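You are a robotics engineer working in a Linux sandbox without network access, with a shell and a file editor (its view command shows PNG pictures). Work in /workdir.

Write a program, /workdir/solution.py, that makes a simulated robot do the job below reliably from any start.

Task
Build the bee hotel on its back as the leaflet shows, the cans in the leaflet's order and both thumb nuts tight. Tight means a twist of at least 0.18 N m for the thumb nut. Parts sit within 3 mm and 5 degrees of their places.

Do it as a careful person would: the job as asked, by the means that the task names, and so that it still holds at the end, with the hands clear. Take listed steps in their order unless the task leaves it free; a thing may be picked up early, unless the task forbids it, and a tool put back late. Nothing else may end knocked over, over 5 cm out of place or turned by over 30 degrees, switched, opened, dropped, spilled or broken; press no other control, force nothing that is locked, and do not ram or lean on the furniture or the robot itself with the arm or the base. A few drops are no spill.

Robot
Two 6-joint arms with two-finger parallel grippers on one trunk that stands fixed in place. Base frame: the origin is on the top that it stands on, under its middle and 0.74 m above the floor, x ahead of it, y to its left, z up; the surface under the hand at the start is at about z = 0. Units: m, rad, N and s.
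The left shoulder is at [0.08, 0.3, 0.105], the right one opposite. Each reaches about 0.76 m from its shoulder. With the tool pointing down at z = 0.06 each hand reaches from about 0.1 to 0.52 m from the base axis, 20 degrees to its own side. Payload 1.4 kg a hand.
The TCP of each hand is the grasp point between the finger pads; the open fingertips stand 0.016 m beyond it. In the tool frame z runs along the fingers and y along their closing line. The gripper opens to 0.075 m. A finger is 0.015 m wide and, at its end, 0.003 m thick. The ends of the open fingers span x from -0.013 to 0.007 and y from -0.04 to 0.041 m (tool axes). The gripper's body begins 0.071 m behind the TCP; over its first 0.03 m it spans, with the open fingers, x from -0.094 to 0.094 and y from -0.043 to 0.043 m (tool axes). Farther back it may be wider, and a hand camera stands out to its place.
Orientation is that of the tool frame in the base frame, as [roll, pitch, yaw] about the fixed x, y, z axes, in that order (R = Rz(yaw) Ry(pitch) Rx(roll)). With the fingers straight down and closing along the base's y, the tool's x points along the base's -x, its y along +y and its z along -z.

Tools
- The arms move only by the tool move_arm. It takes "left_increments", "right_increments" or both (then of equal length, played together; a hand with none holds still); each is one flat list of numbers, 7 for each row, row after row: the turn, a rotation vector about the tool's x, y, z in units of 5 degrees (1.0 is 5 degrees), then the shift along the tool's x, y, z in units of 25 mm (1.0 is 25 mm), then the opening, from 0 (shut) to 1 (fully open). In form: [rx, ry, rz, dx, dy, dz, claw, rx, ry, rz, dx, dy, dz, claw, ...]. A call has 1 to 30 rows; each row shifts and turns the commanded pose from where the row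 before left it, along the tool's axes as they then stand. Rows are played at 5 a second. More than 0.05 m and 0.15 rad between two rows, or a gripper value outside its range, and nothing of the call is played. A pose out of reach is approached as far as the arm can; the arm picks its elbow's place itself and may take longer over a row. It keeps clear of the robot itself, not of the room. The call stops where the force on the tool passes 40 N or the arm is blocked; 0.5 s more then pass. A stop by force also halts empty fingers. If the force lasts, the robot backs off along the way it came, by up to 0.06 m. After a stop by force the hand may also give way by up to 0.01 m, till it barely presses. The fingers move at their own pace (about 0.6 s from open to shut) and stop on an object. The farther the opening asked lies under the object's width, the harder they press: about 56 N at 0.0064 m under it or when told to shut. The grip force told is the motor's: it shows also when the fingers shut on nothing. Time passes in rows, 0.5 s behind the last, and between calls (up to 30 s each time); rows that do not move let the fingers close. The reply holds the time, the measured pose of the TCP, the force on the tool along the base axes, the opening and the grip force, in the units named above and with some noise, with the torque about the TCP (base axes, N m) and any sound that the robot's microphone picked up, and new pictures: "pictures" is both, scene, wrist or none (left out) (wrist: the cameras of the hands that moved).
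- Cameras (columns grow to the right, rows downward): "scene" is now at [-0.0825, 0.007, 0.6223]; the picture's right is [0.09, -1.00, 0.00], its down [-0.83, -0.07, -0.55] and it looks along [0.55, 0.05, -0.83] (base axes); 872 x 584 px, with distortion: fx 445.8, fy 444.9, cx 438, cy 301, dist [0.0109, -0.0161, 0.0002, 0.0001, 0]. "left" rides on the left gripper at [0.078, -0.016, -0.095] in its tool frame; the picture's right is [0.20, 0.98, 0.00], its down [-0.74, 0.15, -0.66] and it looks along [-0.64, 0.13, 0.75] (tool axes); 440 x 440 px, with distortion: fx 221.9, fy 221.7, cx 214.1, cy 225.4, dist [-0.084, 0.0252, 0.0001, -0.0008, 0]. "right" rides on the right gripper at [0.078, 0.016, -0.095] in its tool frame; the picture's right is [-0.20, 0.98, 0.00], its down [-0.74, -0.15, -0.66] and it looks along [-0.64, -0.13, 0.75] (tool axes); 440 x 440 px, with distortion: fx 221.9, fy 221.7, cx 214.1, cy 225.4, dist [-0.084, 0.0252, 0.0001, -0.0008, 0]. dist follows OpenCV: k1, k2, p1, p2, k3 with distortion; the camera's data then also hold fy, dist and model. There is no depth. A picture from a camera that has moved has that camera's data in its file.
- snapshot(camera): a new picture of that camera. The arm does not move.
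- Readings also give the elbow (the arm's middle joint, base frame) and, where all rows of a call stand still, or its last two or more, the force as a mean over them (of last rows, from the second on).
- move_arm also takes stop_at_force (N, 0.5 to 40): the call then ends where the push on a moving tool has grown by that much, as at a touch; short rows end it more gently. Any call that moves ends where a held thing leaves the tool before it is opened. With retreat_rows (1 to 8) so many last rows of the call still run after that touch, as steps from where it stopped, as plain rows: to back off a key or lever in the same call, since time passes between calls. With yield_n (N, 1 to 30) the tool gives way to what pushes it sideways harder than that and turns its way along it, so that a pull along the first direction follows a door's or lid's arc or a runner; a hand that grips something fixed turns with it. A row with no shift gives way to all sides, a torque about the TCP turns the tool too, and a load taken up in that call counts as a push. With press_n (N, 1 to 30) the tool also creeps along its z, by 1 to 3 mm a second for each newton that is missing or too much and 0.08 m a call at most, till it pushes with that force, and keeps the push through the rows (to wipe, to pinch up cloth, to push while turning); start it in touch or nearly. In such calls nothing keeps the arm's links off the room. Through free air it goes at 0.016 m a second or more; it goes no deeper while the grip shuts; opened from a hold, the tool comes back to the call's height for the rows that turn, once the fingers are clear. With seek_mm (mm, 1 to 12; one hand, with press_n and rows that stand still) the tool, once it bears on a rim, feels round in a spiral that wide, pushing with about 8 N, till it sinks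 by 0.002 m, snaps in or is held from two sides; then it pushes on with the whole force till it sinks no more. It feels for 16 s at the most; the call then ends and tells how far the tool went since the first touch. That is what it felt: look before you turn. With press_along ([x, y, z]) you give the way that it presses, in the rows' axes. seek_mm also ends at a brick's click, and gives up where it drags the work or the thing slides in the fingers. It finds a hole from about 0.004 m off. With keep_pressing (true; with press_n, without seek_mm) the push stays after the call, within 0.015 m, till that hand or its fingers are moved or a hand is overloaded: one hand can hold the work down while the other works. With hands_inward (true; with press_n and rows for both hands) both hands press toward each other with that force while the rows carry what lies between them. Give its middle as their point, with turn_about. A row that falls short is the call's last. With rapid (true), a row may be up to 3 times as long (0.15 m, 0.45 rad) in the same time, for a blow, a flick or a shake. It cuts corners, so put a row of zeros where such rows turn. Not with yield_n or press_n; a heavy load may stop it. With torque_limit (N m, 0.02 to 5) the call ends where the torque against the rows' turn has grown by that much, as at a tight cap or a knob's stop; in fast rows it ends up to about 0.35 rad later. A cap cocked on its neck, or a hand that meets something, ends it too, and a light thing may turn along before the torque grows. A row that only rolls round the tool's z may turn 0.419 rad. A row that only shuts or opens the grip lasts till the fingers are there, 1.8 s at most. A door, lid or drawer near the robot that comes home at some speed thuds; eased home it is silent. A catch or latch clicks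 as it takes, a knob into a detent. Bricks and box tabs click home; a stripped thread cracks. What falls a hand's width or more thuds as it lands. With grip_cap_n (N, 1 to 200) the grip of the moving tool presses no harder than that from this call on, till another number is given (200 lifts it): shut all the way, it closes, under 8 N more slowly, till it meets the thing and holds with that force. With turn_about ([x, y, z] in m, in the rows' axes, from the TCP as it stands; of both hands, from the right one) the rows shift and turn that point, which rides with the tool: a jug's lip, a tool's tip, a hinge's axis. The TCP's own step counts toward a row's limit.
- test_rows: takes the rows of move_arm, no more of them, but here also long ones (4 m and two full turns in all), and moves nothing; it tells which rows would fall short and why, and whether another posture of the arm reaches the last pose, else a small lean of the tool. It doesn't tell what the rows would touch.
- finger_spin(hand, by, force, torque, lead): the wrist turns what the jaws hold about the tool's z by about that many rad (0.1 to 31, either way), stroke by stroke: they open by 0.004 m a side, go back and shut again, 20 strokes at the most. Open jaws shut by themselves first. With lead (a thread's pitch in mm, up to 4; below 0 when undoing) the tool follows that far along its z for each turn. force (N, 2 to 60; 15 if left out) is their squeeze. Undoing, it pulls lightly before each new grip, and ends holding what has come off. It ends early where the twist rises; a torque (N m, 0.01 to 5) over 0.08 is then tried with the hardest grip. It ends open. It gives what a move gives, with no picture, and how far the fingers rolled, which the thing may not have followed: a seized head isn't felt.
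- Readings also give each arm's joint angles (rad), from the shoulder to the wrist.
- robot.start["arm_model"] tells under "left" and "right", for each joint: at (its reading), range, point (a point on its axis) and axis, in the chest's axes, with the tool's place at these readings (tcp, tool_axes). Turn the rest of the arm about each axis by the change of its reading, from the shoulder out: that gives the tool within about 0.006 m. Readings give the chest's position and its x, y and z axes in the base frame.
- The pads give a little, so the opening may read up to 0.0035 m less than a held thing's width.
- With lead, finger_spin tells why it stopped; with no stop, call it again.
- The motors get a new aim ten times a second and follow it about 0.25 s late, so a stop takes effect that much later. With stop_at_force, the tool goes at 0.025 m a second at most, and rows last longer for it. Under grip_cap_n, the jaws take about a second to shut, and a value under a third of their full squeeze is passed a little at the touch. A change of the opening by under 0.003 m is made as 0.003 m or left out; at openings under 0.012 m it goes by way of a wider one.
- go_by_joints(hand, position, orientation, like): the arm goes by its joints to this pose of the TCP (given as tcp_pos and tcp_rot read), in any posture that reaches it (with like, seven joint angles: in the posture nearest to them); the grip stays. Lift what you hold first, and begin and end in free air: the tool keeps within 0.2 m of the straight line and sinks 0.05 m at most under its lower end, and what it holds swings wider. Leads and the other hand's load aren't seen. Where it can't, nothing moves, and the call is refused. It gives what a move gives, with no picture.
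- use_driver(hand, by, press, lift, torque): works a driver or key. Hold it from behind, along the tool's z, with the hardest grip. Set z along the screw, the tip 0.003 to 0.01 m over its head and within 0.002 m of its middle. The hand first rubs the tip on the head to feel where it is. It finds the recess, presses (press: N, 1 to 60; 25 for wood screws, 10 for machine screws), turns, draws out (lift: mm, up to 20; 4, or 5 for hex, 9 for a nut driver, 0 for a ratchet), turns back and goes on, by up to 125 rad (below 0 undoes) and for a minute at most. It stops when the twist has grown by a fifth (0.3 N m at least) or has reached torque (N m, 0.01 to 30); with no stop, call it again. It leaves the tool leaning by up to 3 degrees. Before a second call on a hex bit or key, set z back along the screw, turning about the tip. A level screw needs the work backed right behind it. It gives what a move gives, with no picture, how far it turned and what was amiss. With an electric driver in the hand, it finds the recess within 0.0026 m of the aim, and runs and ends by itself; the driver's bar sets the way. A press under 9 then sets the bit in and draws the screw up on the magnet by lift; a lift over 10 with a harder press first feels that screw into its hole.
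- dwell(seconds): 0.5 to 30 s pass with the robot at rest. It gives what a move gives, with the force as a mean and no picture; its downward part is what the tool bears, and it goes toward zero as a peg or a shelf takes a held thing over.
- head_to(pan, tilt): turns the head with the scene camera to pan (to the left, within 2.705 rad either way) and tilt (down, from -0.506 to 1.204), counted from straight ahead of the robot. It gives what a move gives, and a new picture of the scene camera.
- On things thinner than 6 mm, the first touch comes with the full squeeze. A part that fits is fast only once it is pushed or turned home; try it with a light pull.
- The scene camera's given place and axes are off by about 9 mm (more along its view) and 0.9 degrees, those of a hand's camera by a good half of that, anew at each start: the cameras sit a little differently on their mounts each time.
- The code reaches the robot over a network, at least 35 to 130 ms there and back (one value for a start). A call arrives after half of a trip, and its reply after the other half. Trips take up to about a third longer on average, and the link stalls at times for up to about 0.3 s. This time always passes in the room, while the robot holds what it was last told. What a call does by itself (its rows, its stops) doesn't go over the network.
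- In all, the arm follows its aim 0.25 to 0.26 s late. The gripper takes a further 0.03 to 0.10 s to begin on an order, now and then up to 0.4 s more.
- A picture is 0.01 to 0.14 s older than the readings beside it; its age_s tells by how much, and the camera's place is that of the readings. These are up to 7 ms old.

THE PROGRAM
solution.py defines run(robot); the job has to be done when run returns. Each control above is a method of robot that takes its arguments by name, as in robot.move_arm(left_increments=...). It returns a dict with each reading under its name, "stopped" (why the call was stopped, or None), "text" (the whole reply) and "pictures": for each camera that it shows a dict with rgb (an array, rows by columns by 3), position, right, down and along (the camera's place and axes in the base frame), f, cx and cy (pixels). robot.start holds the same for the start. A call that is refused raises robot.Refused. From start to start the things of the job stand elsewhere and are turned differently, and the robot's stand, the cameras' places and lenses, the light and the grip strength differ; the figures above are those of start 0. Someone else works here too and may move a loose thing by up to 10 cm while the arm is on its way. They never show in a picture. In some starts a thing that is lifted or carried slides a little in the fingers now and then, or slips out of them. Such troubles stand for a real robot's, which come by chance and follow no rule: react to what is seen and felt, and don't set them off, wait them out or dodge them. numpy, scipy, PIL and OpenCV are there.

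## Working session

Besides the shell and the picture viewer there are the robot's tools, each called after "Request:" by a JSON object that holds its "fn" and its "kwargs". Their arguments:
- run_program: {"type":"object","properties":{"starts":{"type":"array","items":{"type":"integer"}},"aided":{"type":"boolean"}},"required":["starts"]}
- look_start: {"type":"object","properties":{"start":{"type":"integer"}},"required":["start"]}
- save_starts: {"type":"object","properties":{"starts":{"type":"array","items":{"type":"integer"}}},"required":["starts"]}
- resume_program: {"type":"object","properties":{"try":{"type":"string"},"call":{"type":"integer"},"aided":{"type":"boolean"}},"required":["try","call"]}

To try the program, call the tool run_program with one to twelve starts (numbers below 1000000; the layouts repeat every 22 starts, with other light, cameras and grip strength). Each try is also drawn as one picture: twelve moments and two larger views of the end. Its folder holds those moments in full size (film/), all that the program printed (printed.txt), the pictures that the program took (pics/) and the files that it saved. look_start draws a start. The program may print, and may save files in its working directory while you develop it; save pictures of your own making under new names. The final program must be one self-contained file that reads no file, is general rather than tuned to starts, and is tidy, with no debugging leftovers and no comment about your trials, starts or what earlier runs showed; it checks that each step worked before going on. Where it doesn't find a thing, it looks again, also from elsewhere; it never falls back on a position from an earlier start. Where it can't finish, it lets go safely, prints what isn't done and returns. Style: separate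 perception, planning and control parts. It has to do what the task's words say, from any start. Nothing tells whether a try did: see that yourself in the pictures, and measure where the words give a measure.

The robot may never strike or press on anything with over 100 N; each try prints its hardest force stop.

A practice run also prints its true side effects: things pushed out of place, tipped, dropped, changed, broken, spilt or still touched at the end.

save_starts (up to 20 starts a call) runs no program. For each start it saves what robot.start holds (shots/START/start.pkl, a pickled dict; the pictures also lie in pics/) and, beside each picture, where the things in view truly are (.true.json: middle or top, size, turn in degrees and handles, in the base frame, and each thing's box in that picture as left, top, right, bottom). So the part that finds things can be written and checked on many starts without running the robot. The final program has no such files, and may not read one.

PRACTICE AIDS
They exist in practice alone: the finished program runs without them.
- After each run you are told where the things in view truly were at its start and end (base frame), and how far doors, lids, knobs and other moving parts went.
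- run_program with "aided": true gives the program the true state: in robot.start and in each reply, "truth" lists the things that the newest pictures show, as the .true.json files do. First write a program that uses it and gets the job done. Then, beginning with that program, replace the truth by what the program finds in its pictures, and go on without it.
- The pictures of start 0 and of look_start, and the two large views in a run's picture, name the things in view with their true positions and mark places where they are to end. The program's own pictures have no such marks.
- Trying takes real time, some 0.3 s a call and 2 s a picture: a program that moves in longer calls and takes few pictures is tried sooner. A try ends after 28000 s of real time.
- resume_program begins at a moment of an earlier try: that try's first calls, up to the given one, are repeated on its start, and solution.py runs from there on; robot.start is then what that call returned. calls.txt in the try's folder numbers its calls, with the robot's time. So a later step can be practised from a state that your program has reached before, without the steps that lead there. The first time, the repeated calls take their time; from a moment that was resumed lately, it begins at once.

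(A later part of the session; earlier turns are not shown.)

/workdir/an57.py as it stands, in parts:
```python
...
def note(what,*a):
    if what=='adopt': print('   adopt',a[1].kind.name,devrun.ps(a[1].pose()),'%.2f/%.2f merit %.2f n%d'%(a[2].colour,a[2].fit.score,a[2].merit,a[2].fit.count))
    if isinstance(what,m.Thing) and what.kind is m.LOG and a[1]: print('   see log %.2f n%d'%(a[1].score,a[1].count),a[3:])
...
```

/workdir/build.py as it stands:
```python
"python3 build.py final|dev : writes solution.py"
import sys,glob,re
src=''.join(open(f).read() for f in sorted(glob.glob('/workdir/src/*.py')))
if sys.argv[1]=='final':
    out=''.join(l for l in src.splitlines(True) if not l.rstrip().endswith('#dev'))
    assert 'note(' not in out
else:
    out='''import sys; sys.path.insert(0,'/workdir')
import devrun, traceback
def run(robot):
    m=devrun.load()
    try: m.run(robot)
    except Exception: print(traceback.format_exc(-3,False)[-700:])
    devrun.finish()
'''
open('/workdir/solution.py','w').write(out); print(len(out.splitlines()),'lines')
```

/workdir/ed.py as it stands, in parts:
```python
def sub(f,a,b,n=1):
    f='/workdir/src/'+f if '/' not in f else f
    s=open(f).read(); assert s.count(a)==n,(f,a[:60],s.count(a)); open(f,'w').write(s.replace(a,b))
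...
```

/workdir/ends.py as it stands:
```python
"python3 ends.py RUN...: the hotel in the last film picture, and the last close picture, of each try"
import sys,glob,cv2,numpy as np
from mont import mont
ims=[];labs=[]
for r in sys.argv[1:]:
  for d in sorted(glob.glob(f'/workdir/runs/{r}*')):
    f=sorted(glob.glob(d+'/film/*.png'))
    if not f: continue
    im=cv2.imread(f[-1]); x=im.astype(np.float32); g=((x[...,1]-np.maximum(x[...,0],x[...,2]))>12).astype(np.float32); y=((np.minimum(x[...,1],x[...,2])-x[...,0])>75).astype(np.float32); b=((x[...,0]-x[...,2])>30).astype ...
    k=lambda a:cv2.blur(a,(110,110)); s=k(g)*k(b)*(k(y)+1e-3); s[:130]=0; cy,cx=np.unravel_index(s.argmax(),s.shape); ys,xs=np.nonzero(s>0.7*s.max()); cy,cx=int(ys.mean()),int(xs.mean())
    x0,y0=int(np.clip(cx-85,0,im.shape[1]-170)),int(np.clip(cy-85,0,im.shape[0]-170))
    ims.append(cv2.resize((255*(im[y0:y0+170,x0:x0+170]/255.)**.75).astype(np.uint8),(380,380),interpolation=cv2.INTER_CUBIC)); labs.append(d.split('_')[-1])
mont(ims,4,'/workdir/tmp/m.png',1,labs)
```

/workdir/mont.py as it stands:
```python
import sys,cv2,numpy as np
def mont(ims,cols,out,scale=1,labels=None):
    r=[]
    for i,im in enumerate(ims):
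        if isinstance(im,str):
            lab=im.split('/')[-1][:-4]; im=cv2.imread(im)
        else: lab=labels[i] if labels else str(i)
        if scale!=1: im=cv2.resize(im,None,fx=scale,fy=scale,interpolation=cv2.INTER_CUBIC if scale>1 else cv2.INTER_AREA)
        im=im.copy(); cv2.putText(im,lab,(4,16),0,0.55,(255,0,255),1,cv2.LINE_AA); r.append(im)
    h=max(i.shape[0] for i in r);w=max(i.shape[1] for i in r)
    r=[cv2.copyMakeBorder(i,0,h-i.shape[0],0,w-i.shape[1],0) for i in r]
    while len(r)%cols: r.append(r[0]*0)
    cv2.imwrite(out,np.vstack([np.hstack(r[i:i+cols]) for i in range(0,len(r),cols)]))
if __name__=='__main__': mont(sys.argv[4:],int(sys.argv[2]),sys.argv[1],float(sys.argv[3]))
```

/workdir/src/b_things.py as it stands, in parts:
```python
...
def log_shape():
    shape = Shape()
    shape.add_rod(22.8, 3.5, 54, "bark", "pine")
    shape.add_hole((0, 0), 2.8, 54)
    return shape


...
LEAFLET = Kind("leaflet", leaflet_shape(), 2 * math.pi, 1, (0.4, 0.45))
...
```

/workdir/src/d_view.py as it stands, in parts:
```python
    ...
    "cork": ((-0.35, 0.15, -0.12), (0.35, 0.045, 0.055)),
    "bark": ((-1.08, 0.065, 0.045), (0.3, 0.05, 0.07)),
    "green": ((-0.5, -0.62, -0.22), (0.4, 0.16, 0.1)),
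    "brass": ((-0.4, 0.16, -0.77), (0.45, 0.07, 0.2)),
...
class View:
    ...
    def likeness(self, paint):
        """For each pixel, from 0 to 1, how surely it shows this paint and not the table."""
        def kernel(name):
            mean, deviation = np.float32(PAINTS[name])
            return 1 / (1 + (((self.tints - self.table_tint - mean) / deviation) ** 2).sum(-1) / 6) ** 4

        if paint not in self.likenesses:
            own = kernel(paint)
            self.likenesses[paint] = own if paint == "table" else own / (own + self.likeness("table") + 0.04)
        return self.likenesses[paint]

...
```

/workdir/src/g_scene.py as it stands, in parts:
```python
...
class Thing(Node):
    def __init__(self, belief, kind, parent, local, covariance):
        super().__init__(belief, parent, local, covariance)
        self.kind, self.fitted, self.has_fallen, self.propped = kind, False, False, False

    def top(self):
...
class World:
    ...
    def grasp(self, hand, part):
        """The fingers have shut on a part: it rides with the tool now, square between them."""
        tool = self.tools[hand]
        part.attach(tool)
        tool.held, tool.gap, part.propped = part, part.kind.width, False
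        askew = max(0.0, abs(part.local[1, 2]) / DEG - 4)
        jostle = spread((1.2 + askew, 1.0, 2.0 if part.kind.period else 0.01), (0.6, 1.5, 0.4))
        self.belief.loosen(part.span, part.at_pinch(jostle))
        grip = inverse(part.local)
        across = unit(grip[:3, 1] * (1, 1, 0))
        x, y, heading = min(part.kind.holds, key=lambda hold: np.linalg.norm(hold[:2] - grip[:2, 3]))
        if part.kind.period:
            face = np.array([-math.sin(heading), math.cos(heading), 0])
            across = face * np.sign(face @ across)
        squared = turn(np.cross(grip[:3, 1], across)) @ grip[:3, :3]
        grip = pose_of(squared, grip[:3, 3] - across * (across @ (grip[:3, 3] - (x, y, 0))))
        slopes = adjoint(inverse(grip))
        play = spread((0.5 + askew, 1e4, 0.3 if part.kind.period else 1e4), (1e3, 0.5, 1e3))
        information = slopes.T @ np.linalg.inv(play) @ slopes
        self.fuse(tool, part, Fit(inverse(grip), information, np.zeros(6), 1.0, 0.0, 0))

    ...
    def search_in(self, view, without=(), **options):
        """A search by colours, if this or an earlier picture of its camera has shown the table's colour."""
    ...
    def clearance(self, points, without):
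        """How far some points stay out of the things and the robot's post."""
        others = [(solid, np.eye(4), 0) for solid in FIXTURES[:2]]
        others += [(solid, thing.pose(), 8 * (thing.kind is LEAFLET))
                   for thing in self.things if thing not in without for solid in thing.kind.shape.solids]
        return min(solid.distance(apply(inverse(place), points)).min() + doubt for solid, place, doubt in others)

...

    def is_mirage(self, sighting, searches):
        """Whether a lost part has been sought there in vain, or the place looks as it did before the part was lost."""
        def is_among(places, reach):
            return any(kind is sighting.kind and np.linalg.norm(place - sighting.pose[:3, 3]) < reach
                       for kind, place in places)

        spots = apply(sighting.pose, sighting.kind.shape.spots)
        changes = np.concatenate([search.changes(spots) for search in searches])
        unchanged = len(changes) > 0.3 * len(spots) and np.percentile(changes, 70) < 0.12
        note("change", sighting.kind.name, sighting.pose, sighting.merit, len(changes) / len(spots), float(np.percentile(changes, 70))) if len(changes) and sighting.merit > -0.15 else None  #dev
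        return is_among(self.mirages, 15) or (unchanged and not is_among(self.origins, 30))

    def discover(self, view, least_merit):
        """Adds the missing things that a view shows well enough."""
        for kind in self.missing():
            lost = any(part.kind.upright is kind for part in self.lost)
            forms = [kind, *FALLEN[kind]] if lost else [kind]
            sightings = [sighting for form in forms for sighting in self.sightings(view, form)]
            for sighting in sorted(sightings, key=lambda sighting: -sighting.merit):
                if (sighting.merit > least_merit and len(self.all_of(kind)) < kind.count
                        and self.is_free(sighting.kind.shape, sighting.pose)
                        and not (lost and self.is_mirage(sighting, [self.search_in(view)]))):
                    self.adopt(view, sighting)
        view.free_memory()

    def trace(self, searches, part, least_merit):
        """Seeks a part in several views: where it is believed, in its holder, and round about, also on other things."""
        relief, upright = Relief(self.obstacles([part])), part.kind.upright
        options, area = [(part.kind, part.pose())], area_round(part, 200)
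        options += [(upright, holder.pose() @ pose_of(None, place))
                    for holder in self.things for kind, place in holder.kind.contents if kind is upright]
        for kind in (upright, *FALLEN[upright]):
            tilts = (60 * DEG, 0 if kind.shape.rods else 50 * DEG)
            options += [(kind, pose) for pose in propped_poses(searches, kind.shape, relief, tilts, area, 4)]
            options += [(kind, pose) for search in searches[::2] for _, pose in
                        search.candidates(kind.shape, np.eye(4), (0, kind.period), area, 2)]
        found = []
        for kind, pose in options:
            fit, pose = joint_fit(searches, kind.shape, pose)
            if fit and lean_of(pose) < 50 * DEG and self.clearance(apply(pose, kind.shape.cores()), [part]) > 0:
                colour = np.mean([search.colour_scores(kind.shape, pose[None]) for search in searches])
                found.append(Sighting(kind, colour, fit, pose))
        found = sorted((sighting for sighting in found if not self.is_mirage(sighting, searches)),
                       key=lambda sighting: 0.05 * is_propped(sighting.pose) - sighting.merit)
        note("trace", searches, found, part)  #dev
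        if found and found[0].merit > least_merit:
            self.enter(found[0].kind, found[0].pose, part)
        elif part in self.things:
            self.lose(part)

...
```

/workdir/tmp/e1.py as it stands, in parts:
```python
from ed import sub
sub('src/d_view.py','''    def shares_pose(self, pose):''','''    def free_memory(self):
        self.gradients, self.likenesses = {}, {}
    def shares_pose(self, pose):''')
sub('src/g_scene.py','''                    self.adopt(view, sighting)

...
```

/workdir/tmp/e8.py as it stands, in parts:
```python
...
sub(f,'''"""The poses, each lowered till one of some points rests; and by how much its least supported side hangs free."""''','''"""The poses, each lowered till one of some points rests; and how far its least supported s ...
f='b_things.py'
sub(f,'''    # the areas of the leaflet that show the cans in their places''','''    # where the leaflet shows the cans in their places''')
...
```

```bash
cd /workdir && PYTHONPATH=. python3 - <<'E'
from ed import *
sub('g_scene.py','8 * (thing.kind is LEAFLET))','4 * (thing.kind is LEAFLET))')
sub('g_scene.py','''        self.kind, self.fitted, self.has_fallen, self.propped = kind, False, False, False
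''','''        self.kind = kind
        self.fitted = self.has_fallen = self.propped = self.handled = False
''')
sub('g_scene.py','''        tool.held, tool.gap, part.propped = part, part.kind.width, False
''','''        tool.held, tool.gap = part, part.kind.width
        part.propped, part.handled = False, True
''')
sub('g_scene.py','''    def is_mirage(self, sighting, searches):
        """Whether a lost part has been sought there in vain, or the place looks as it did before the part was lost."""
''','''    def is_mirage(self, sighting, searches, part):
        """Whether a lost part has been sought there in vain, or the place looks as it did before the part was taken."""
''')
sub('g_scene.py','''(unchanged and not is_among(self.origins, 30))''','''(part.handled and unchanged and not is_among(self.origins, 30))''')
sub('g_scene.py','''            lost = any(part.kind.upright is kind for part in self.lost)
''','''            lost = next((part for part in self.lost if part.kind.upright is kind), None)
''')
sub('g_scene.py','self.is_mirage(sighting, [self.search_in(view)])','self.is_mirage(sighting, [self.search_in(view)], lost)')
sub('g_scene.py','self.is_mirage(sighting, searches))','self.is_mirage(sighting, searches, part))')
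sub('d_view.py','''    "bark": ((-1.08, 0.065, 0.045), (0.3, 0.05, 0.07)),
''','''    "bark": ((-1.0, 0.05, 0.065), (0.3, 0.045, 0.06)),
    "end grain": ((-0.12, 0.085, -0.075), (0.28, 0.045, 0.07)),
''')
sub('d_view.py','''            own = kernel(paint)
            self.likenesses[paint] = own if paint == "table" else own / (own + self.likeness("table") + 0.04)
''','''            own, rivalry = kernel(paint), 0.3 if paint == "end grain" else 1.0      # it may gleam just like the table
            self.likenesses[paint] = own if paint == "table" else own / (own + rivalry * self.likeness("table") + 0.04)
''')
sub('b_things.py','"bark", "pine")','"bark", "end grain")')
E
python3 build.py dev; python3 an57.py 063_start129; grep -n "is_mirage" src/*.py; cp bak/final_ctx16d.py solution.py; cat src/j_skills.py
```

```text
7 lines
   adopt frame (365.8 92.7 0.0 y5.0 l0.0) 0.88/0.79 merit 0.48 n546
   adopt leaflet (523.2 108.9 0.0 y0.7 l0.0) 0.61/0.64 merit 0.40 n362
   adopt rack (269.5 -154.7 0.0 y5.9 l0.0) 0.69/0.85 merit 0.54 n493
   adopt block (357.6 397.1 0.0 y-174.8 l0.0) 0.70/0.88 merit 0.41 n195
   adopt stand (453.8 354.3 0.0 y-179.8 l0.0) 0.39/0.64 merit 0.22 n99
   adopt roof (467.8 -145.8 0.0 y0.5 l0.0) 0.94/0.90 merit 0.71 n177
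   adopt red can (176.6 174.5 0.0 y0.0 l0.0) 0.83/0.76 merit 0.45 n89
   adopt blue can (287.0 570.3 0.0 y-0.0 l0.0) 0.54/0.90 merit 0.29 n31
   adopt thumb nut (406.2 -293.3 0.0 y0.0 l0.0) 0.84/0.81 merit 0.45 n50
   adopt thumb nut (354.8 -317.6 0.0 y-0.0 l0.0) 0.69/0.80 merit 0.27 n49
   adopt cork (359.8 -265.9 0.0 y0.0 l0.0) 0.89/0.75 merit 0.44 n64
   adopt cork (186.3 64.6 0.0 y-0.0 l0.0) 0.89/0.73 merit 0.43 n64
5
   log: ['0.52/0.88@229,-386', '0.47/0.33@408,322']
7
   adopt log (230.9 -385.1 0.0 y0.0 l0.0) 0.70/0.83 merit 0.37 n91
   log: ['0.70/0.83@230,-385', '0.44/0.44@222,-374', '0.46/0.31@407,317']
9
   see log 0.80 n92 ()
   log: ['0.69/0.81@230,-385', '0.48/0.36@408,319', '0.45/0.27@144,322']
['yellow can']
   see log 0.82 n91 ()
0.4092833526432826 [ 224. -379.    0.]
hole 3 0.0 [0.24 0.01 0.03] [0.01 0.   0.01] 0.015152179 ((-1.3, 0.12, -0.4), (0.45, 0.25, 0.4))
end grain 10 0.0 [-0.15  0.05  0.03] [0.45 0.03 0.02] 0.4282124 ((-0.12, 0.085, -0.075), (0.28, 0.045, 0.07))
bark 15 1.0 [-0.79  0.03  0.08] [0.3  0.03 0.04] 0.58748126 ((-1.0, 0.05, 0.065), (0.3, 0.045, 0.06))
[(np.float64(0.52), array([539.,  15.])), (np.float64(0.46), array([410., 318.])), (np.float64(0.42), array([222.,  77.])), (np.float64(0.41), array([ 352., -241.])), (np.float64(0.41), array([468., 276.])), (np.float64(0.41), array([231.,  94.])), (np.float64(0.4), array([539.,  -9.])), (np.float64(0.39), array([429., 293.])), (np.float64(0.38), array([223., 168.])), (np.float64(0.37), array([410., 285.]))]
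src/g_scene.py:388:    def is_mirage(self, sighting, searches, part):
src/g_scene.py:409:                        and not (lost and self.is_mirage(sighting, [self.search_in(view)], lost))):
src/g_scene.py:430:        found = sorted((sighting for sighting in found if not self.is_mirage(sighting, searches, part)),


# ======================================================================================
# Control: looking, picking, placing and screwing
# ======================================================================================

class Hands:
    """The skills from which the job is put together."""

    GENTLE_GRIP = 20    # N, for a part that sits askew or near an edge of the pads

    def __init__(self, robot):
        self.world = World(robot.start)
        note("world", self.world)  #dev
        self.link = Link(robot, self.world)
        self.planner = Planner(self.world)
        self.arms = {hand: Arm(self.link, hand, robot.start) for hand in HANDS}
        self.dice = np.random.default_rng(0)

    def holder(self):
        return next((hand for hand in HANDS if self.world.tools[hand].held), None)

    def check(self, hand, reply):
        """Raises a setback if the held part has gone, or the hand has met something."""
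        tool = self.world.tools[hand]
        if (part := tool.held) and tool.opening < 0.7 * tool.gap - 1:
            self.world.lose(part)
            raise Setback(f"the {part.kind.name} has slipped out")
        if reply["stopped"]:
            raise Setback(f"the {hand} hand was stopped: {reply['stopped']}")

    def go(self, hand, goal):
        arm, start = self.arms[hand], self.world.tools[hand].joints()
        self.check(hand, arm.travel(self.planner.route(Room(self.world), hand, goal)))
        if np.abs(arm.tool.joints() - goal).max() > 0.15:
            self.planner.unreached[hand].append(goal)
            self.check(hand, arm.travel(self.planner.route(Room(self.world), hand, start)))
            raise Setback(f"the {hand} arm does not get there that way")

    def park(self, hand):
        goal = self.planner.parked(hand)
        if np.abs(goal - self.world.tools[hand].joints()).max() > 0.1:
            self.go(hand, goal)

    def rise(self, hand, height, way=UP):
        """Lifts the hand along a straight line, leaning it only where the arm is too short."""
        arm, pivot = self.arms[hand], self.planner.lowest_point(hand)
        start = arm.tool.pose()
        steps = np.linspace(0, height, 2 + int(height / 10))[1:]
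        path = [self.planner.reachable(hand, shifted(start, step * way), pivot) for step in steps]
        arm.touching = False
        return arm.follow([joints for joints in path if joints is not None] or [arm.tool.joints()])

    def approach(self, hand, pose, opening=None):
        self.park(other_hand(hand))
        goal = self.planner.reachable(hand, pose, self.planner.lowest_point(hand))
        if goal is None:
            raise Setback(f"the {hand} hand cannot get there")
        if opening is not None and abs(opening - self.arms[hand].opening) > 1:
            self.arms[hand].set_fingers(opening)
        self.go(hand, goal)

    def visit(self, hand, point, roll=0.0, steep=False):
        """Brings a hand's camera over a place; gives whether that hand has got there."""
        goal = self.planner.viewpoint(Room(self.world), hand, np.asarray(point, float), roll, steep)
        if goal is None:
            return False
        try:
            self.park(other_hand(hand))
            self.go(hand, goal)
        except Setback as setback:
            print(f"Leaving out a view: {setback}.")
            return False
        return True

    def look(self, camera, things):
        """Takes a picture. Gives, for each of the things, whether it is where it is believed."""
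        seen = self.world.see_all(self.link.picture(camera), things)
        return [seen[thing] for thing in things]

    def glance(self):
        """Checks the table with the head camera, and finds what has been moved."""
        view = self.link.picture("scene")
        for thing, seen in self.world.see_all(view).items():
            if seen is False and thing.kind is not LEAFLET:
                self.world.find_again(view, thing, 130)

    def look_for(self, hand, thing):
        """Searches round the place where a thing has been, with the hand's camera and then with the head's."""
        world = self.world
        if thing.has_fallen and thing in world.things:
            world.lose(thing)       # it may lie another way up
        elif not any(world.find_again(self.link.picture(camera), thing, 130) for camera in (hand, "scene")):
            self.park(hand)
            if not world.find_again(self.link.picture("scene"), thing, 200) and thing in world.things:
                (world.lose if thing.kind.width else world.forget)(thing)
        raise Setback(f"the {thing.kind.name} has moved")

    def straddle(self, hand, part, grip, way=UP):
        """Brings the open fingers down on both sides of a part."""
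        arm, kind = self.arms[hand], part.kind
        tips, opening = pads_on(kind), approach_opening(kind)

        def above(height):
            return shifted(part.pose() @ grip, height * way)

        def look():
            seen = self.look(hand, part.lineage())
            note("pick", kind.name, hand, seen, part.pose(), "pitch", (math.pi - lean_of(grip)) / DEG)  #dev
            if not any(seen):
                self.look_for(hand, part.lineage()[0])

        self.approach(hand, above(kind.depth + 25), opening)
        look()
        if self.planner.costs(Room(self.world), hand, above(2.5)[None], opening - 2, 8 * way)[0] == np.inf:
            raise Setback(f"there is no room round the {kind.name}")
        arm.settle(above(kind.depth + 6), tips, 0.15 * (opening - kind.width))
        look()
        self.check(hand, arm.line(above(4)))
        arm.settle(above(0), tips, 1.2, 3)
        sideways, upward = arm.miss(above(0), tips)
        if upward > 0.35 * kind.depth or (arm.barred and sideways > 2.5):
            raise Setback(f"the fingers do not get down beside the {kind.name}")

    def pinch(self, hand, part, force):
        arm, kind = self.arms[hand], part.kind
        arm.set_fingers(0, grip_cap_n=force)
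        width = arm.tool.opening
        note("width", width)  #dev
        if not -4 < width - kind.width < 2:
            arm.set_fingers(approach_opening(kind))
            if width < 0.3 * kind.width:
                self.world.lose(part)
            raise Setback(f"the fingers have missed the {kind.name}")

    def pick(self, move):
        hand, part, grip = move.hand, move.part, move.grip
        sunk, lineage = Room(self.world, [part]).headroom(part.kind, part.pose(), 1), part.lineage()
        way = self.planner.way_out(part.pose() @ grip, sunk)
        self.straddle(hand, part, grip, way)
        self.pinch(hand, part, self.GENTLE_GRIP if move.makeshift else FULL_GRIP)
        self.world.grasp(hand, part)
        self.check(hand, self.rise(hand, sunk + 14, way))
        self.look(hand, lineage)
        note("held", inverse(part.local))  #dev

    def rake(self, part, hand, path):
        """Draws a part along with the shut fingers."""
        arm, before = self.arms[hand], part.pose()[:3, 3]
        self.approach(hand, shifted(path[0], 35 * UP), 0)
        self.look(hand, [part])
        path = shifted(path, part.pose()[:3, 3] - before)
        arm.settle(shifted(path[0], 15 * UP), FINGERTIP * UP[None], 1.0)
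        self.check(hand, arm.line(path[0], 4.0))
        if arm.barred:
            self.planner.unreached[hand].append(arm.tool.joints())
        else:
            self.check(hand, arm.follow(arm.tool.joints_for(path)[0]))
        self.check(hand, self.rise(hand, 40))

    def lay_down(self, hand):
        """Lowers the held part straight down till something bears it, and lets go."""
        arm = self.arms[hand]
        for _ in range(int(arm.tool.pose()[2, 3] / 5)):
            if not arm.touching:
                arm.nudge(shifted(arm.tool.pose(), -5 * UP), free=False)
        arm.set_fingers(release_opening(arm.tool.gap))
        self.world.release(hand, None)
        self.rise(hand, 50)


class Placing:
    """Brings the part that a hand holds into a seat."""

    ATTEMPTS = 7

    def __init__(self, hands, hand, seat):
        self.hands, self.world, self.hand, self.seat = hands, hands.world, hand, seat
        self.arm = hands.arms[hand]
        self.part, room = self.arm.tool.held, Room(self.world)
        self.kind = self.part.kind
        self.twist = hands.planner.turn_at(room, hand, seat)[0]
        self.clear = max(room.headroom(self.kind, seat.pose(), 6), seat.depth)
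        self.anchors = seat.owner.lineage() if seat.owner else []
        self.offset = np.eye(4)

    def above(self, height, yaw=0.0):
        """The tool's pose that holds the part so high over its seat."""
        return self.seat.pose() @ self.offset @ level_pose(0, 0, height, yaw) @ self.twist @ inverse(self.part.local)

    def heights(self):
        """Of the corners of the part's foot, over its seat."""
        return apply(inverse(self.seat.pose()) @ self.part.pose(), self.kind.foot)[:, 2]

    def foot(self):
        """In the tool's axes."""
        return apply(self.part.local, self.kind.foot)

    def aim(self, height, tolerance, tries=3):
        return self.arm.settle(self.above(height), self.foot(), tolerance, tries)

    def step_to(self, height, yaw=0.0):
        self.hands.check(self.hand, self.arm.nudge(self.above(height, yaw), free=False))

    def look(self):
        self.world.belief.loosen(self.part.span, 0.004 * self.part.leeway())
        *seen, _ = self.hands.look(self.hand, [*self.anchors, self.part])
        if False in seen and True not in seen:
            self.hands.rise(self.hand, max(5, self.clear + 15 - self.heights().min()))
            self.hands.look_for(self.hand, self.anchors[0])

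    def arrive(self):
        note("place", self.kind.name, self.seat.pose(), "clear", self.clear)  #dev
        self.hands.approach(self.hand, self.above(self.clear + 16))
        self.look()
        if self.hands.planner.turn_at(Room(self.world), self.hand, self.seat)[1] == np.inf:
            raise Setback(f"the {self.kind.name} does not go in with this grip")
        self.aim(self.clear + 10, 1.5, 4)
        if self.clear > self.seat.depth + 4 and not self.arm.touching:
            self.look()
            self.hands.check(self.hand, self.arm.line(self.above(self.seat.depth + 10)))

    def line_up(self):
        """Holds the part just over the rim."""
        for _ in range(2):
            self.look()
            if self.aim(self.seat.depth + 3.5, 0.3 + 0.35 * self.kind.lead_in):
                return
        if self.seat.owner and self.arm.miss(self.above(0), self.foot())[0] > 3 + self.kind.lead_in:
            raise Setback(f"the {self.kind.name} cannot be lined up with its seat")

    def lower(self):
        """Goes down in steps for as long as the part slides in; gives whether it has got home."""
        rim = aim = self.seat.depth
        for step in (4.5, 5.5, 10, 11, 11, 11, 5, 5):
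            height = self.heights().max()
            inside = height < rim - 4
            if not rim or height < 3.5 or height - aim > (10 if inside else 6.5) or (self.arm.touching and not inside):
                break
            aim = max(aim - step, min(0, aim - 3))
            self.step_to(aim)
            if self.kind.period and step < 5:
                self.look()
            note("  enter", self.arm.miss(self.above(0), apply(self.part.local, self.kind.foot))[0], self.heights().max() - aim)  #dev
        return self.heights().max() < 6

    def back_out(self):
        """Lifts the part off whatever stopped it, and learns from the height at which that was."""
        heights, rim = self.heights(), self.seat.depth
        note("  blocked", heights.min() - rim, heights.max() - rim)  #dev
        if self.seat.owner and self.arm.touching and 1 < heights.min() - rim < 9:
            self.world.touch(self.part, self.seat.owner, self.kind.foot[heights.argmin()], self.seat.local[2, 3] + rim)
        self.hands.check(self.hand, self.hands.rise(self.hand, max(4, rim + 8 - self.heights().min())))
        self.world.belief.loosen(self.part.span, 0.1 * self.part.leeway())
        self.hands.look("scene", [self.part])

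    def insert(self):
        for attempt in range(self.ATTEMPTS):
            scatter = self.hands.dice.normal(size=3) * self.kind.lead_in * min(0.25 * attempt, 0.8)
            self.offset = level_pose(*scatter[:2], 0, scatter[2] / 100)
            self.line_up()
            if self.lower():
                return
            self.back_out()
        raise Setback(f"the {self.kind.name} does not go in")

    def set_down(self):
        """Goes on down till the seat bears the part; without a push if that could slide it off its place."""
        if self.kind.roomy and self.seat.owner:
            self.look()
            self.aim(2.0, 0.8, 2)
            self.aim(0.6, 0.6)
        for push in () if self.kind.roomy and self.seat.owner else (2, 4.5, 7):
            if not self.arm.touching:
                self.step_to(-push)
        note("  down", self.heights().min(), self.heights().max())  #dev

    def let_go(self):
        self.arm.nudge(shifted(self.arm.tool.pose(), 0.3 * UP), free=False)
        self.arm.set_fingers(release_opening(self.arm.tool.gap))
        self.world.release(self.hand, self.seat.owner)
        if lean_of(self.seat.local) > DEG:
            self.world.enter(self.kind, level_pose(*self.seat.local[:2, 3], 0, yaw_of(self.part.local)), self.part)
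        elif not self.seat.owner:
            self.world.settle(self.part)
        towers = self.kind.height > 100     # over the hand, which then has to back off along its fingers
        way = -self.arm.tool.pose()[:3, 2] if towers else UP
        self.hands.check(self.hand, self.hands.rise(self.hand, self.kind.depth + 18, way))

    def sits_right(self):
        seen = self.hands.look(self.hand, [*self.anchors, self.part])
        note("placed", seen, twist_between(self.seat.pose() @ self.twist, self.part.pose()) / np.r_[DEG, DEG, DEG, 1, 1, 1])  #dev
        offsets = apply(self.part.pose(), self.kind.foot) - apply(self.seat.pose() @ self.twist, self.kind.foot)
        return seen[-1] is not False and np.abs(offsets).max() < 5.0

    def verify(self):
        """Looks at the part in its seat; if that leaves a doubt, again from two other sides."""
        for roll in (None, 0.9, -0.9):
            if roll:
                self.world.belief.loosen(self.part.span, self.part.leeway())
                self.hands.visit(self.hand, self.part.top(), roll)
            if self.sits_right() or not self.seat.owner:
                break
        else:
            raise Setback(f"the {self.kind.name} does not sit right")
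        if self.seat.owner:
            self.world.settle(self.part, self.seat.local @ self.twist)
            self.seat.part, self.part.fitted = self.part, True

    def run(self):
        self.arrive()
        self.insert()
        self.set_down()
        self.let_go()
        self.verify()


class Threading(Placing):
    """Sets a nut on its stud and turns it till the thread has caught."""

    ATTEMPTS = 3

    def back_out(self):
        """A nut that has met the stud off its middle may have tilted between the fingers."""
        super().back_out()
        self.world.belief.loosen(self.part.span, self.part.at_pinch(spread((0.1, 6, 0.1), 0.1)))

    def lower(self):
        for aim in (0, -2.5, -4.5):
            if not self.arm.touching:
                self.step_to(aim)
        height, twist = self.heights().max(), self.kind.twist
        note("  nut on", height, self.arm.miss(self.above(0), apply(self.part.local, self.kind.foot))[0])  #dev
        if not -3 < height < THREAD_MOUTH + 1.5:
            return False
        turning = np.array([self.above(height - 3, -twist * share) for share in np.linspace(0.2, 1, 5)])
        self.hands.check(self.hand, self.arm.follow(self.arm.tool.joints_for(turning)[0]))
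        height = self.heights().max()
        self.step_to(height + 6.5, -twist)
        note("  nut pull", height, self.heights().max() - height)  #dev
        if self.heights().max() > height + 2.5:
            return False
        self.twist = level_pose(0, 0, 0, -twist) @ self.twist
        return True

    def set_down(self):
        self.step_to(self.heights().max() - 1)


class Screwing:
    """Runs a nut that has caught its thread down the stud, stroke by stroke, and tightens it."""

    LIGHT_GRIP = 11         # N; the fingers slip before they can overtighten
    AIMED_TORQUE = 0.45     # N m as read, well beyond what the wrist's friction and the reading's scatter add
    LEAST_TORQUE = 0.33     # N m as read, enough where the hardest grip slips

    def __init__(self, hands, seat, widest):
        self.hands, self.world, self.seat, self.nut = hands, hands.world, seat, seat.part
        self.hand, self.grip, self.first, self.last = hands.planner.sweep(self.nut, widest)
        self.arm, self.heading = hands.arms[self.hand], self.first
        note("nut sweep", self.hand, (math.pi - lean_of(self.grip)) / DEG, (self.first - self.last) / DEG)  #dev

    def pose(self, heading):
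        return level_pose(*self.nut.pose()[:3, 3], heading) @ self.grip

    def height(self):
        """Of the nut over the roof."""
        return self.nut.local[2, 3] - ROOF_THICKNESS

    def look(self):
        return self.hands.look(self.hand, self.nut.lineage())

    def swing(self, heading):
        """Turns the hand about the stud; gives the twist that the wrist feels then."""
        headings = np.linspace(self.heading, heading, 2 + int(abs(heading - self.heading) / 0.13))[1:]
        reply = self.arm.follow(self.arm.tool.joints_for(np.array([self.pose(each) for each in headings]))[0])
        self.hands.check(self.hand, reply)
        self.heading, fingers = heading, self.arm.tool.pose()[:3, 2]
        return np.dot(reply[f"{self.hand}_torque"], fingers) / fingers[2]

    def take_hold(self, force):
        """Goes back to where a stroke begins, and grips the nut there."""
        if self.heading != self.first:
            self.arm.set_fingers(approach_opening(NUT) - 2)
            self.look()
            self.swing(self.first)
            if not any(self.look()):
                raise Setback("the thumb nut is not where it was")
            self.arm.settle(self.pose(self.first), pads_on(NUT), 1.0, 2)
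        self.hands.pinch(self.hand, self.nut, force)

    def run_down(self):
        turns = max((THREAD + 0.6) / THREAD_PITCH - self.seat.turns, (self.height() - 1.5) / THREAD_PITCH)
        stroke = (self.first - self.last) / (2 * math.pi)
        for _ in range(math.ceil(turns / stroke)):
            self.take_hold(self.LIGHT_GRIP)
            self.swing(self.last)
            self.seat.turns += stroke
            self.world.sink(self.nut, min(THREAD_PITCH * stroke, max(self.height(), 0)))
            note("  nut stroke", self.height(), 0.0)  #dev

    def tighten(self):
        """Turns on in small steps with the hardest grip; gives the twist once it has risen far enough, else None."""
        torques = [0.0]
        for _ in range(math.ceil(3 * math.pi / (self.first - self.last))):
            self.take_hold(FULL_GRIP)
            while self.heading > self.last:
                torques.append(self.swing(max(self.last, self.heading - (2.5 if torques[-1] > 0.17 else 8) * DEG)))
                note("  nut torque", torques[-1])  #dev
                if torques[-1] > self.AIMED_TORQUE or sum(torque > self.LEAST_TORQUE for torque in torques) > 7:
                    return max(torques)
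        return None

    def run(self):
        hands = self.hands
        try:
            hands.straddle(self.hand, self.nut, inverse(self.nut.pose()) @ self.pose(self.first))
            self.run_down()
            twist = self.tighten()
        finally:
            self.arm.set_fingers(approach_opening(NUT) - 2, grip_cap_n=FULL_GRIP)
        hands.check(self.hand, hands.rise(self.hand, 30))
        self.world.belief.loosen(self.nut.span, spread(0.01, (0.01, 0.01, 1.5)))
        self.look()
        note("nut done", twist, self.height())  #dev
        if not twist or self.height() > 3.0:
            raise Setback("the thumb nut is not tight on the roof")
        self.seat.tight = True
        print(f"A thumb nut is tight: the wrist has felt {twist:.2f} N m.")
```

```bash
cd /workdir && python3 build.py final && awk 'length>120' solution.py | wc -l && grep -c "note(" solution.py; python3 -c "import ast;ast.parse(open('solution.py').read())" && cp solution.py bak/final_ctx17a.py && rm -rf bak/src_ctx17b && cp -r src bak/src_ctx17b && python3 ends.py 063
```

```text
3010 lines
0
0
```

View /workdir/tmp/m.png

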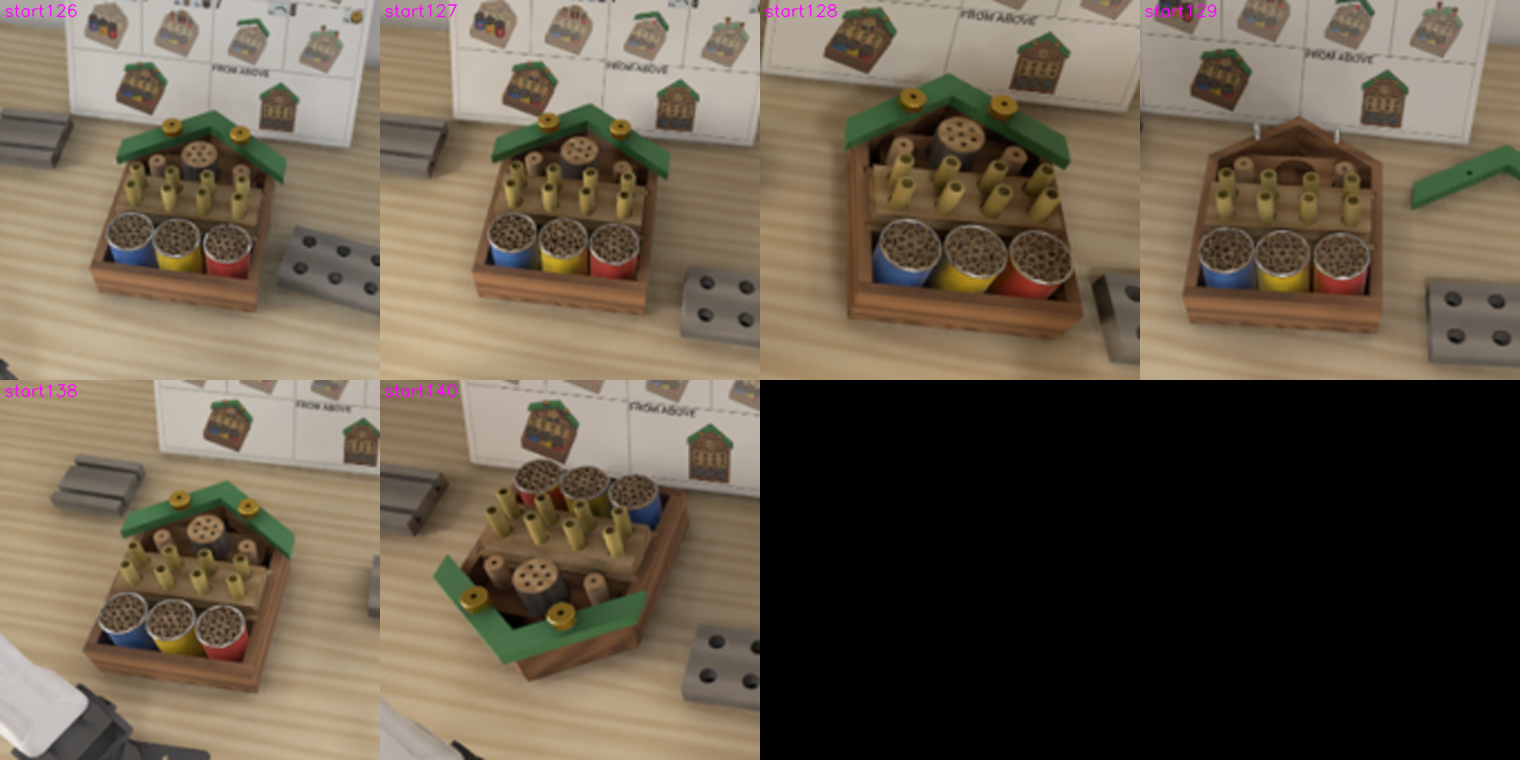

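Request:
{"fn": "run_program", "kwargs": {"starts": [129,141,144,145,146,130]}}

```text
start 129: the program ran to its end; ended at 1466 s after 1068 calls; force stops 0; side effects: none; picture: runs/064_start129/film.png
truly, at the start (base frame, m): bee hotel frame middle [0.375, 0.095, 0.039], turned -86.0 degrees; divider board middle [0.443, 0.356, 0.031], turned -90.0 degrees; divider board middle [0.495, 0.356, 0.031], turned -90.0 degrees; cane block middle [0.372, 0.399, 0.031], turned 95.0 degrees; bamboo cane middle [0.252, -0.088, 0.042], turned -85.0 degrees; bamboo cane middle [0.294, -0.084, 0.042], turned -85.0 degrees; bamboo cane middle [0.256, -0.132, 0.042], turned -85.0 degrees; bamboo cane middle [0.298, -0.128, 0.042], turned -85.0 degrees; bamboo cane middle [0.26, -0.175, 0.042], turned -85.0 degrees; bamboo cane middle [0.302, -0.172, 0.042], turned -85.0 degrees; bamboo cane middle [0.264, -0.219, 0.042], turned -85.0 degrees; bamboo cane middle [0.306, -0.215, 0.042], turned -85.0 degrees; nesting can middle [0.302, 0.574, 0.036], turned 138.0 degrees; nesting can middle [0.148, 0.402, 0.036], turned 168.0 degrees; nesting can middle [0.189, 0.178, 0.036], turned -130.0 degrees; drilled log middle [0.23, -0.388, 0.027], turned 51.0 degrees
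truly, at the end (base frame, m): bee hotel frame middle [0.375, 0.096, 0.039], turned -86.0 degrees; divider board middle [0.387, 0.097, 0.033], turned 94.0 degrees; divider board middle [0.321, 0.092, 0.033], turned 94.0 degrees; cane block middle [0.353, 0.095, 0.041], turned -86.0 degrees; bamboo cane middle [0.337, 0.115, 0.068], turned -11.0 degrees; bamboo cane middle [0.365, 0.116, 0.068], turned -26.0 degrees; bamboo cane middle [0.335, 0.157, 0.068], turned -41.0 degrees; bamboo cane middle [0.362, 0.158, 0.068], turned -56.0 degrees; bamboo cane middle [0.341, 0.073, 0.068], turned -86.0 degrees; bamboo cane middle [0.344, 0.03, 0.068], turned -71.0 degrees; bamboo cane middle [0.371, 0.032, 0.068], turned -71.0 degrees; bamboo cane middle [0.367, 0.075, 0.068], turned -55.0 degrees; nesting can middle [0.285, 0.145, 0.046], turned 82.0 degrees; nesting can middle [0.289, 0.089, 0.046], turned -23.0 degrees; nesting can middle [0.292, 0.033, 0.046], turned -156.0 degrees; drilled log middle [0.423, 0.099, 0.053], turned -155.0 degrees
The leaflet's cans, from left to right: blue, yellow, red.
A thumb nut is tight: the wrist has felt 0.46 N m.
A thumb nut is tight: the wrist has felt 0.50 N m.
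The bee hotel is built, and both thumb nuts are tight.

start 141: the program ran to its end; ended at 1535 s after 1039 calls; force stops 0; side effects: none; picture: runs/064_start141/film.png
truly, at the start (base frame, m): bee hotel frame middle [0.369, 0.15, 0.039], turned -78.0 degrees; divider board middle [0.444, 0.395, 0.031], turned -90.0 degrees; divider board middle [0.496, 0.395, 0.031], turned -90.0 degrees; cane block middle [0.36, 0.375, 0.031], turned -99.0 degrees; bamboo cane middle [0.234, -0.017, 0.042], turned -94.0 degrees; bamboo cane middle [0.276, -0.02, 0.042], turned -94.0 degrees; bamboo cane middle [0.231, -0.061, 0.042], turned -94.0 degrees; bamboo cane middle [0.273, -0.064, 0.042], turned -94.0 degrees; bamboo cane middle [0.228, -0.105, 0.042], turned -94.0 degrees; bamboo cane middle [0.27, -0.108, 0.042], turned -94.0 degrees; bamboo cane middle [0.225, -0.149, 0.042], turned -94.0 degrees; bamboo cane middle [0.267, -0.152, 0.042], turned -94.0 degrees; nesting can middle [0.236, 0.321, 0.036], turned -88.0 degrees; nesting can middle [0.215, 0.508, 0.036], turned -122.0 degrees; drilled log middle [0.379, -0.086, 0.027], turned 48.0 degrees; drilled cork middle [0.363, -0.149, 0.023], turned 37.0 degrees
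truly, at the end (base frame, m): bee hotel frame middle [0.368, 0.152, 0.039], turned -78.0 degrees; divider board middle [0.315, 0.141, 0.033], turned 102.0 degrees; divider board middle [0.379, 0.154, 0.033], turned -78.0 degrees; cane block middle [0.348, 0.147, 0.041], turned 102.0 degrees; bamboo cane middle [0.356, 0.171, 0.068], turned -49.0 degrees; bamboo cane middle [0.33, 0.165, 0.068], turned -63.0 degrees; bamboo cane middle [0.348, 0.212, 0.068], turned -48.0 degrees; bamboo cane middle [0.321, 0.206, 0.068], turned -48.0 degrees; bamboo cane middle [0.338, 0.124, 0.068], turned -48.0 degrees; bamboo cane middle [0.366, 0.129, 0.068], turned -63.0 degrees; bamboo cane middle [0.347, 0.083, 0.068], turned -78.0 degrees; bamboo cane middle [0.374, 0.089, 0.068], turned -63.0 degrees; nesting can middle [0.272, 0.188, 0.046], turned 134.0 degrees; nesting can middle [0.283, 0.134, 0.046], turned 159.0 degrees; nesting can middle [0.294, 0.08, 0.046], turned 100.0 degrees; drilled log middle [0.414, 0.162, 0.053], turned 104.0 degrees
The leaflet's cans, from left to right: blue, yellow, red.
Trying again: the thumb nut has slipped out.
Trying again: the thumb nut has slipped out.
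A thumb nut is tight: the wrist has felt 0.54 N m.
A thumb nut is tight: the wrist has felt 0.56 N m.
The bee hotel is built, and both thumb nuts are tight.

start 144: the program ran to its end; ended at 1253 s after 920 calls; force stops 0; side effects: none; picture: runs/064_start144/film.png
truly, at the start (base frame, m): bee hotel frame middle [0.349, 0.09, 0.039], turned -90.0 degrees; divider board middle [0.423, 0.355, 0.031], turned -95.0 degrees; divider board middle [0.474, 0.35, 0.031], turned -95.0 degrees; cane block middle [0.335, 0.336, 0.031], turned -84.0 degrees; bamboo cane middle [0.258, -0.059, 0.042], turned -87.0 degrees; bamboo cane middle [0.3, -0.057, 0.042], turned -87.0 degrees; bamboo cane middle [0.261, -0.103, 0.042], turned -87.0 degrees; bamboo cane middle [0.303, -0.101, 0.042], turned -87.0 degrees; bamboo cane middle [0.263, -0.147, 0.042], turned -87.0 degrees; bamboo cane middle [0.305, -0.145, 0.042], turned -87.0 degrees; bamboo cane middle [0.265, -0.191, 0.042], turned -87.0 degrees; bamboo cane middle [0.307, -0.189, 0.042], turned -87.0 degrees; nesting can middle [0.132, 0.046, 0.036], turned -75.0 degrees; nesting can middle [0.361, 0.482, 0.036], turned -21.0 degrees; nesting can middle [0.133, 0.203, 0.036], turned 13.0 degrees; drilled log middle [0.187, -0.14, 0.027], turned 22.0 degrees
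truly, at the end (base frame, m): bee hotel frame middle [0.349, 0.09, 0.039], turned -90.0 degrees; divider board middle [0.36, 0.091, 0.033], turned 90.0 degrees; divider board middle [0.294, 0.091, 0.033], turned 90.0 degrees; cane block middle [0.326, 0.091, 0.041], turned 90.0 degrees; bamboo cane middle [0.339, 0.112, 0.068], turned -60.0 degrees; bamboo cane middle [0.34, 0.07, 0.068], turned -60.0 degrees; bamboo cane middle [0.312, 0.112, 0.068], turned -90.0 degrees; bamboo cane middle [0.312, 0.153, 0.068], turned -45.0 degrees; bamboo cane middle [0.339, 0.155, 0.068], turned -45.0 degrees; bamboo cane middle [0.313, 0.027, 0.068], turned -75.0 degrees; bamboo cane middle [0.314, 0.07, 0.068], turned -30.0 degrees; bamboo cane middle [0.34, 0.028, 0.068], turned -60.0 degrees; nesting can middle [0.261, 0.146, 0.046], turned -164.0 degrees; nesting can middle [0.262, 0.091, 0.046], turned -140.0 degrees; nesting can middle [0.261, 0.036, 0.046], turned -106.0 degrees; drilled log middle [0.394, 0.091, 0.053], turned 53.0 degrees
The leaflet's cans, from left to right: blue, yellow, red.
A thumb nut is tight: the wrist has felt 0.45 N m.
A thumb nut is tight: the wrist has felt 0.54 N m.
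The bee hotel is built, and both thumb nuts are tight.

start 145: the program ran to its end; ended at 1383 s after 1016 calls; force stops 0; side effects: none; picture: runs/064_start145/film.png
truly, at the start (base frame, m): bee hotel frame middle [0.381, -0.013, 0.039], turned -92.0 degrees; divider board middle [0.431, 0.205, 0.031], turned -76.0 degrees; divider board middle [0.481, 0.217, 0.031], turned -76.0 degrees; cane block middle [0.322, 0.198, 0.031], turned -93.0 degrees; bamboo cane middle [0.271, -0.178, 0.042], turned -97.0 degrees; bamboo cane middle [0.312, -0.184, 0.042], turned -97.0 degrees; bamboo cane middle [0.265, -0.222, 0.042], turned -97.0 degrees; bamboo cane middle [0.307, -0.227, 0.042], turned -97.0 degrees; bamboo cane middle [0.26, -0.266, 0.042], turned -97.0 degrees; bamboo cane middle [0.302, -0.271, 0.042], turned -97.0 degrees; bamboo cane middle [0.255, -0.31, 0.042], turned -97.0 degrees; bamboo cane middle [0.296, -0.315, 0.042], turned -97.0 degrees; nesting can middle [0.127, 0.208, 0.036], turned -143.0 degrees; nesting can middle [0.194, 0.324, 0.036], turned 142.0 degrees; nesting can middle [0.166, 0.11, 0.036], turned 18.0 degrees; drilled log middle [0.15, -0.424, 0.027], turned 88.0 degrees
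truly, at the end (base frame, m): bee hotel frame middle [0.381, -0.014, 0.039], turned -93.0 degrees; divider board middle [0.327, -0.011, 0.033], turned -93.0 degrees; divider board middle [0.393, -0.014, 0.033], turned -93.0 degrees; cane block middle [0.36, -0.013, 0.041], turned -93.0 degrees; bamboo cane middle [0.343, -0.075, 0.068], turned -122.0 degrees; bamboo cane middle [0.375, 0.007, 0.068], turned -78.0 degrees; bamboo cane middle [0.349, 0.05, 0.068], turned -93.0 degrees; bamboo cane middle [0.345, -0.033, 0.068], turned -93.0 degrees; bamboo cane middle [0.347, 0.009, 0.068], turned -63.0 degrees; bamboo cane middle [0.376, 0.049, 0.068], turned -62.0 degrees; bamboo cane middle [0.372, -0.035, 0.068], turned -18.0 degrees; bamboo cane middle [0.37, -0.077, 0.068], turned -48.0 degrees; nesting can middle [0.299, 0.045, 0.046], turned 79.0 degrees; nesting can middle [0.295, -0.009, 0.046], turned 19.0 degrees; nesting can middle [0.292, -0.065, 0.046], turned -1.0 degrees; drilled log middle [0.429, -0.016, 0.053], turned 97.0 degrees
The leaflet's cans, from left to right: blue, yellow, red.
A thumb nut is tight: the wrist has felt 0.46 N m.
A thumb nut is tight: the wrist has felt 0.47 N m.
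The bee hotel is built, and both thumb nuts are tight.

start 146: the program ran to its end; ended at 1404 s after 1007 calls; force stops 0; side effects: none; picture: runs/064_start146/film.png
truly, at the start (base frame, m): bee hotel frame middle [0.38, 0.404, 0.039], turned -95.0 degrees; divider board middle [0.385, 0.627, 0.031], turned -95.0 degrees; divider board middle [0.437, 0.622, 0.031], turned -95.0 degrees; cane block middle [0.171, 0.603, 0.031], turned -66.0 degrees; bamboo cane middle [0.265, 0.218, 0.042], turned -69.0 degrees; bamboo cane middle [0.305, 0.233, 0.042], turned -69.0 degrees; bamboo cane middle [0.281, 0.177, 0.042], turned -69.0 degrees; bamboo cane middle [0.32, 0.192, 0.042], turned -69.0 degrees; bamboo cane middle [0.297, 0.136, 0.042], turned -69.0 degrees; bamboo cane middle [0.336, 0.151, 0.042], turned -69.0 degrees; bamboo cane middle [0.312, 0.095, 0.042], turned -69.0 degrees; bamboo cane middle [0.351, 0.11, 0.042], turned -69.0 degrees; nesting can middle [0.41, 0.818, 0.036], turned 25.0 degrees; nesting can middle [0.286, 0.614, 0.036], turned -105.0 degrees; drilled log middle [0.174, 0.132, 0.027], turned 59.0 degrees; drilled cork middle [0.101, 0.061, 0.023], turned -53.0 degrees
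truly, at the end (base frame, m): bee hotel frame middle [0.381, 0.404, 0.039], turned -95.0 degrees; divider board middle [0.392, 0.402, 0.033], turned -95.0 degrees; divider board middle [0.327, 0.408, 0.033], turned -95.0 degrees; cane block middle [0.36, 0.406, 0.041], turned -95.0 degrees; bamboo cane middle [0.374, 0.425, 0.068], turned -20.0 degrees; bamboo cane middle [0.34, 0.344, 0.068], turned -50.0 degrees; bamboo cane middle [0.367, 0.342, 0.068], turned -35.0 degrees; bamboo cane middle [0.378, 0.467, 0.068], turned -20.0 degrees; bamboo cane middle [0.347, 0.428, 0.068], turned -5.0 degrees; bamboo cane middle [0.37, 0.384, 0.068], turned -35.0 degrees; bamboo cane middle [0.351, 0.469, 0.068], turned -5.0 degrees; bamboo cane middle [0.344, 0.386, 0.068], turned -5.0 degrees; nesting can middle [0.3, 0.466, 0.046], turned 5.0 degrees; nesting can middle [0.295, 0.41, 0.046], turned -25.0 degrees; nesting can middle [0.291, 0.356, 0.046], turned -49.0 degrees; drilled log middle [0.428, 0.4, 0.053], turned 16.0 degrees
The leaflet's cans, from left to right: blue, yellow, red.
Trying again: the log has slipped out.
Trying again: the fingers do not get down beside the log on its side.
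Trying again: the frame has moved.
A thumb nut is tight: the wrist has felt 0.47 N m.
A thumb nut is tight: the wrist has felt 0.52 N m.
The bee hotel is built, and both thumb nuts are tight.

start 130: the program ran to its end; ended at 1252 s after 883 calls; force stops 0; side effects: none; picture: runs/064_start130/film.png
truly, at the start (base frame, m): bee hotel frame middle [0.254, 0.148, 0.039], turned -83.0 degrees; divider board middle [0.437, 0.351, 0.031], turned -100.0 degrees; divider board middle [0.488, 0.342, 0.031], turned -100.0 degrees; cane block middle [0.353, 0.383, 0.031], turned 87.0 degrees; bamboo cane middle [0.323, -0.07, 0.042], turned -85.0 degrees; bamboo cane middle [0.365, -0.066, 0.042], turned -85.0 degrees; bamboo cane middle [0.327, -0.114, 0.042], turned -85.0 degrees; bamboo cane middle [0.369, -0.11, 0.042], turned -85.0 degrees; bamboo cane middle [0.331, -0.158, 0.042], turned -85.0 degrees; bamboo cane middle [0.373, -0.154, 0.042], turned -85.0 degrees; bamboo cane middle [0.334, -0.201, 0.042], turned -85.0 degrees; bamboo cane middle [0.376, -0.198, 0.042], turned -85.0 degrees; nesting can middle [0.444, 0.175, 0.036], turned 147.0 degrees; nesting can middle [0.231, 0.45, 0.036], turned 107.0 degrees; nesting can middle [0.336, 0.577, 0.036], turned -164.0 degrees; drilled log middle [0.352, -0.322, 0.027], turned -159.0 degrees
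truly, at the end (base frame, m): bee hotel frame middle [0.257, 0.149, 0.039], turned -85.0 degrees; divider board middle [0.268, 0.15, 0.033], turned 95.0 degrees; divider board middle [0.202, 0.144, 0.033], turned 95.0 degrees; cane block middle [0.235, 0.148, 0.041], turned -85.0 degrees; bamboo cane middle [0.246, 0.17, 0.068], turned -55.0 degrees; bamboo cane middle [0.243, 0.211, 0.068], turned -55.0 degrees; bamboo cane middle [0.215, 0.21, 0.068], turned -55.0 degrees; bamboo cane middle [0.223, 0.126, 0.068], turned -70.0 degrees; bamboo cane middle [0.228, 0.084, 0.068], turned -69.0 degrees; bamboo cane middle [0.253, 0.086, 0.068], turned -39.0 degrees; bamboo cane middle [0.219, 0.168, 0.068], turned -40.0 degrees; bamboo cane middle [0.25, 0.129, 0.068], turned -40.0 degrees; nesting can middle [0.164, 0.196, 0.046], turned 167.0 degrees; nesting can middle [0.17, 0.141, 0.046], turned 8.0 degrees; nesting can middle [0.177, 0.086, 0.046], turned 21.0 degrees; drilled log middle [0.303, 0.153, 0.053], turned -49.0 degrees
The leaflet's cans, from left to right: blue, yellow, red.
A thumb nut is tight: the wrist has felt 0.55 N m.
A thumb nut is tight: the wrist has felt 0.45 N m.
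The bee hotel is built, and both thumb nuts are tight.
```

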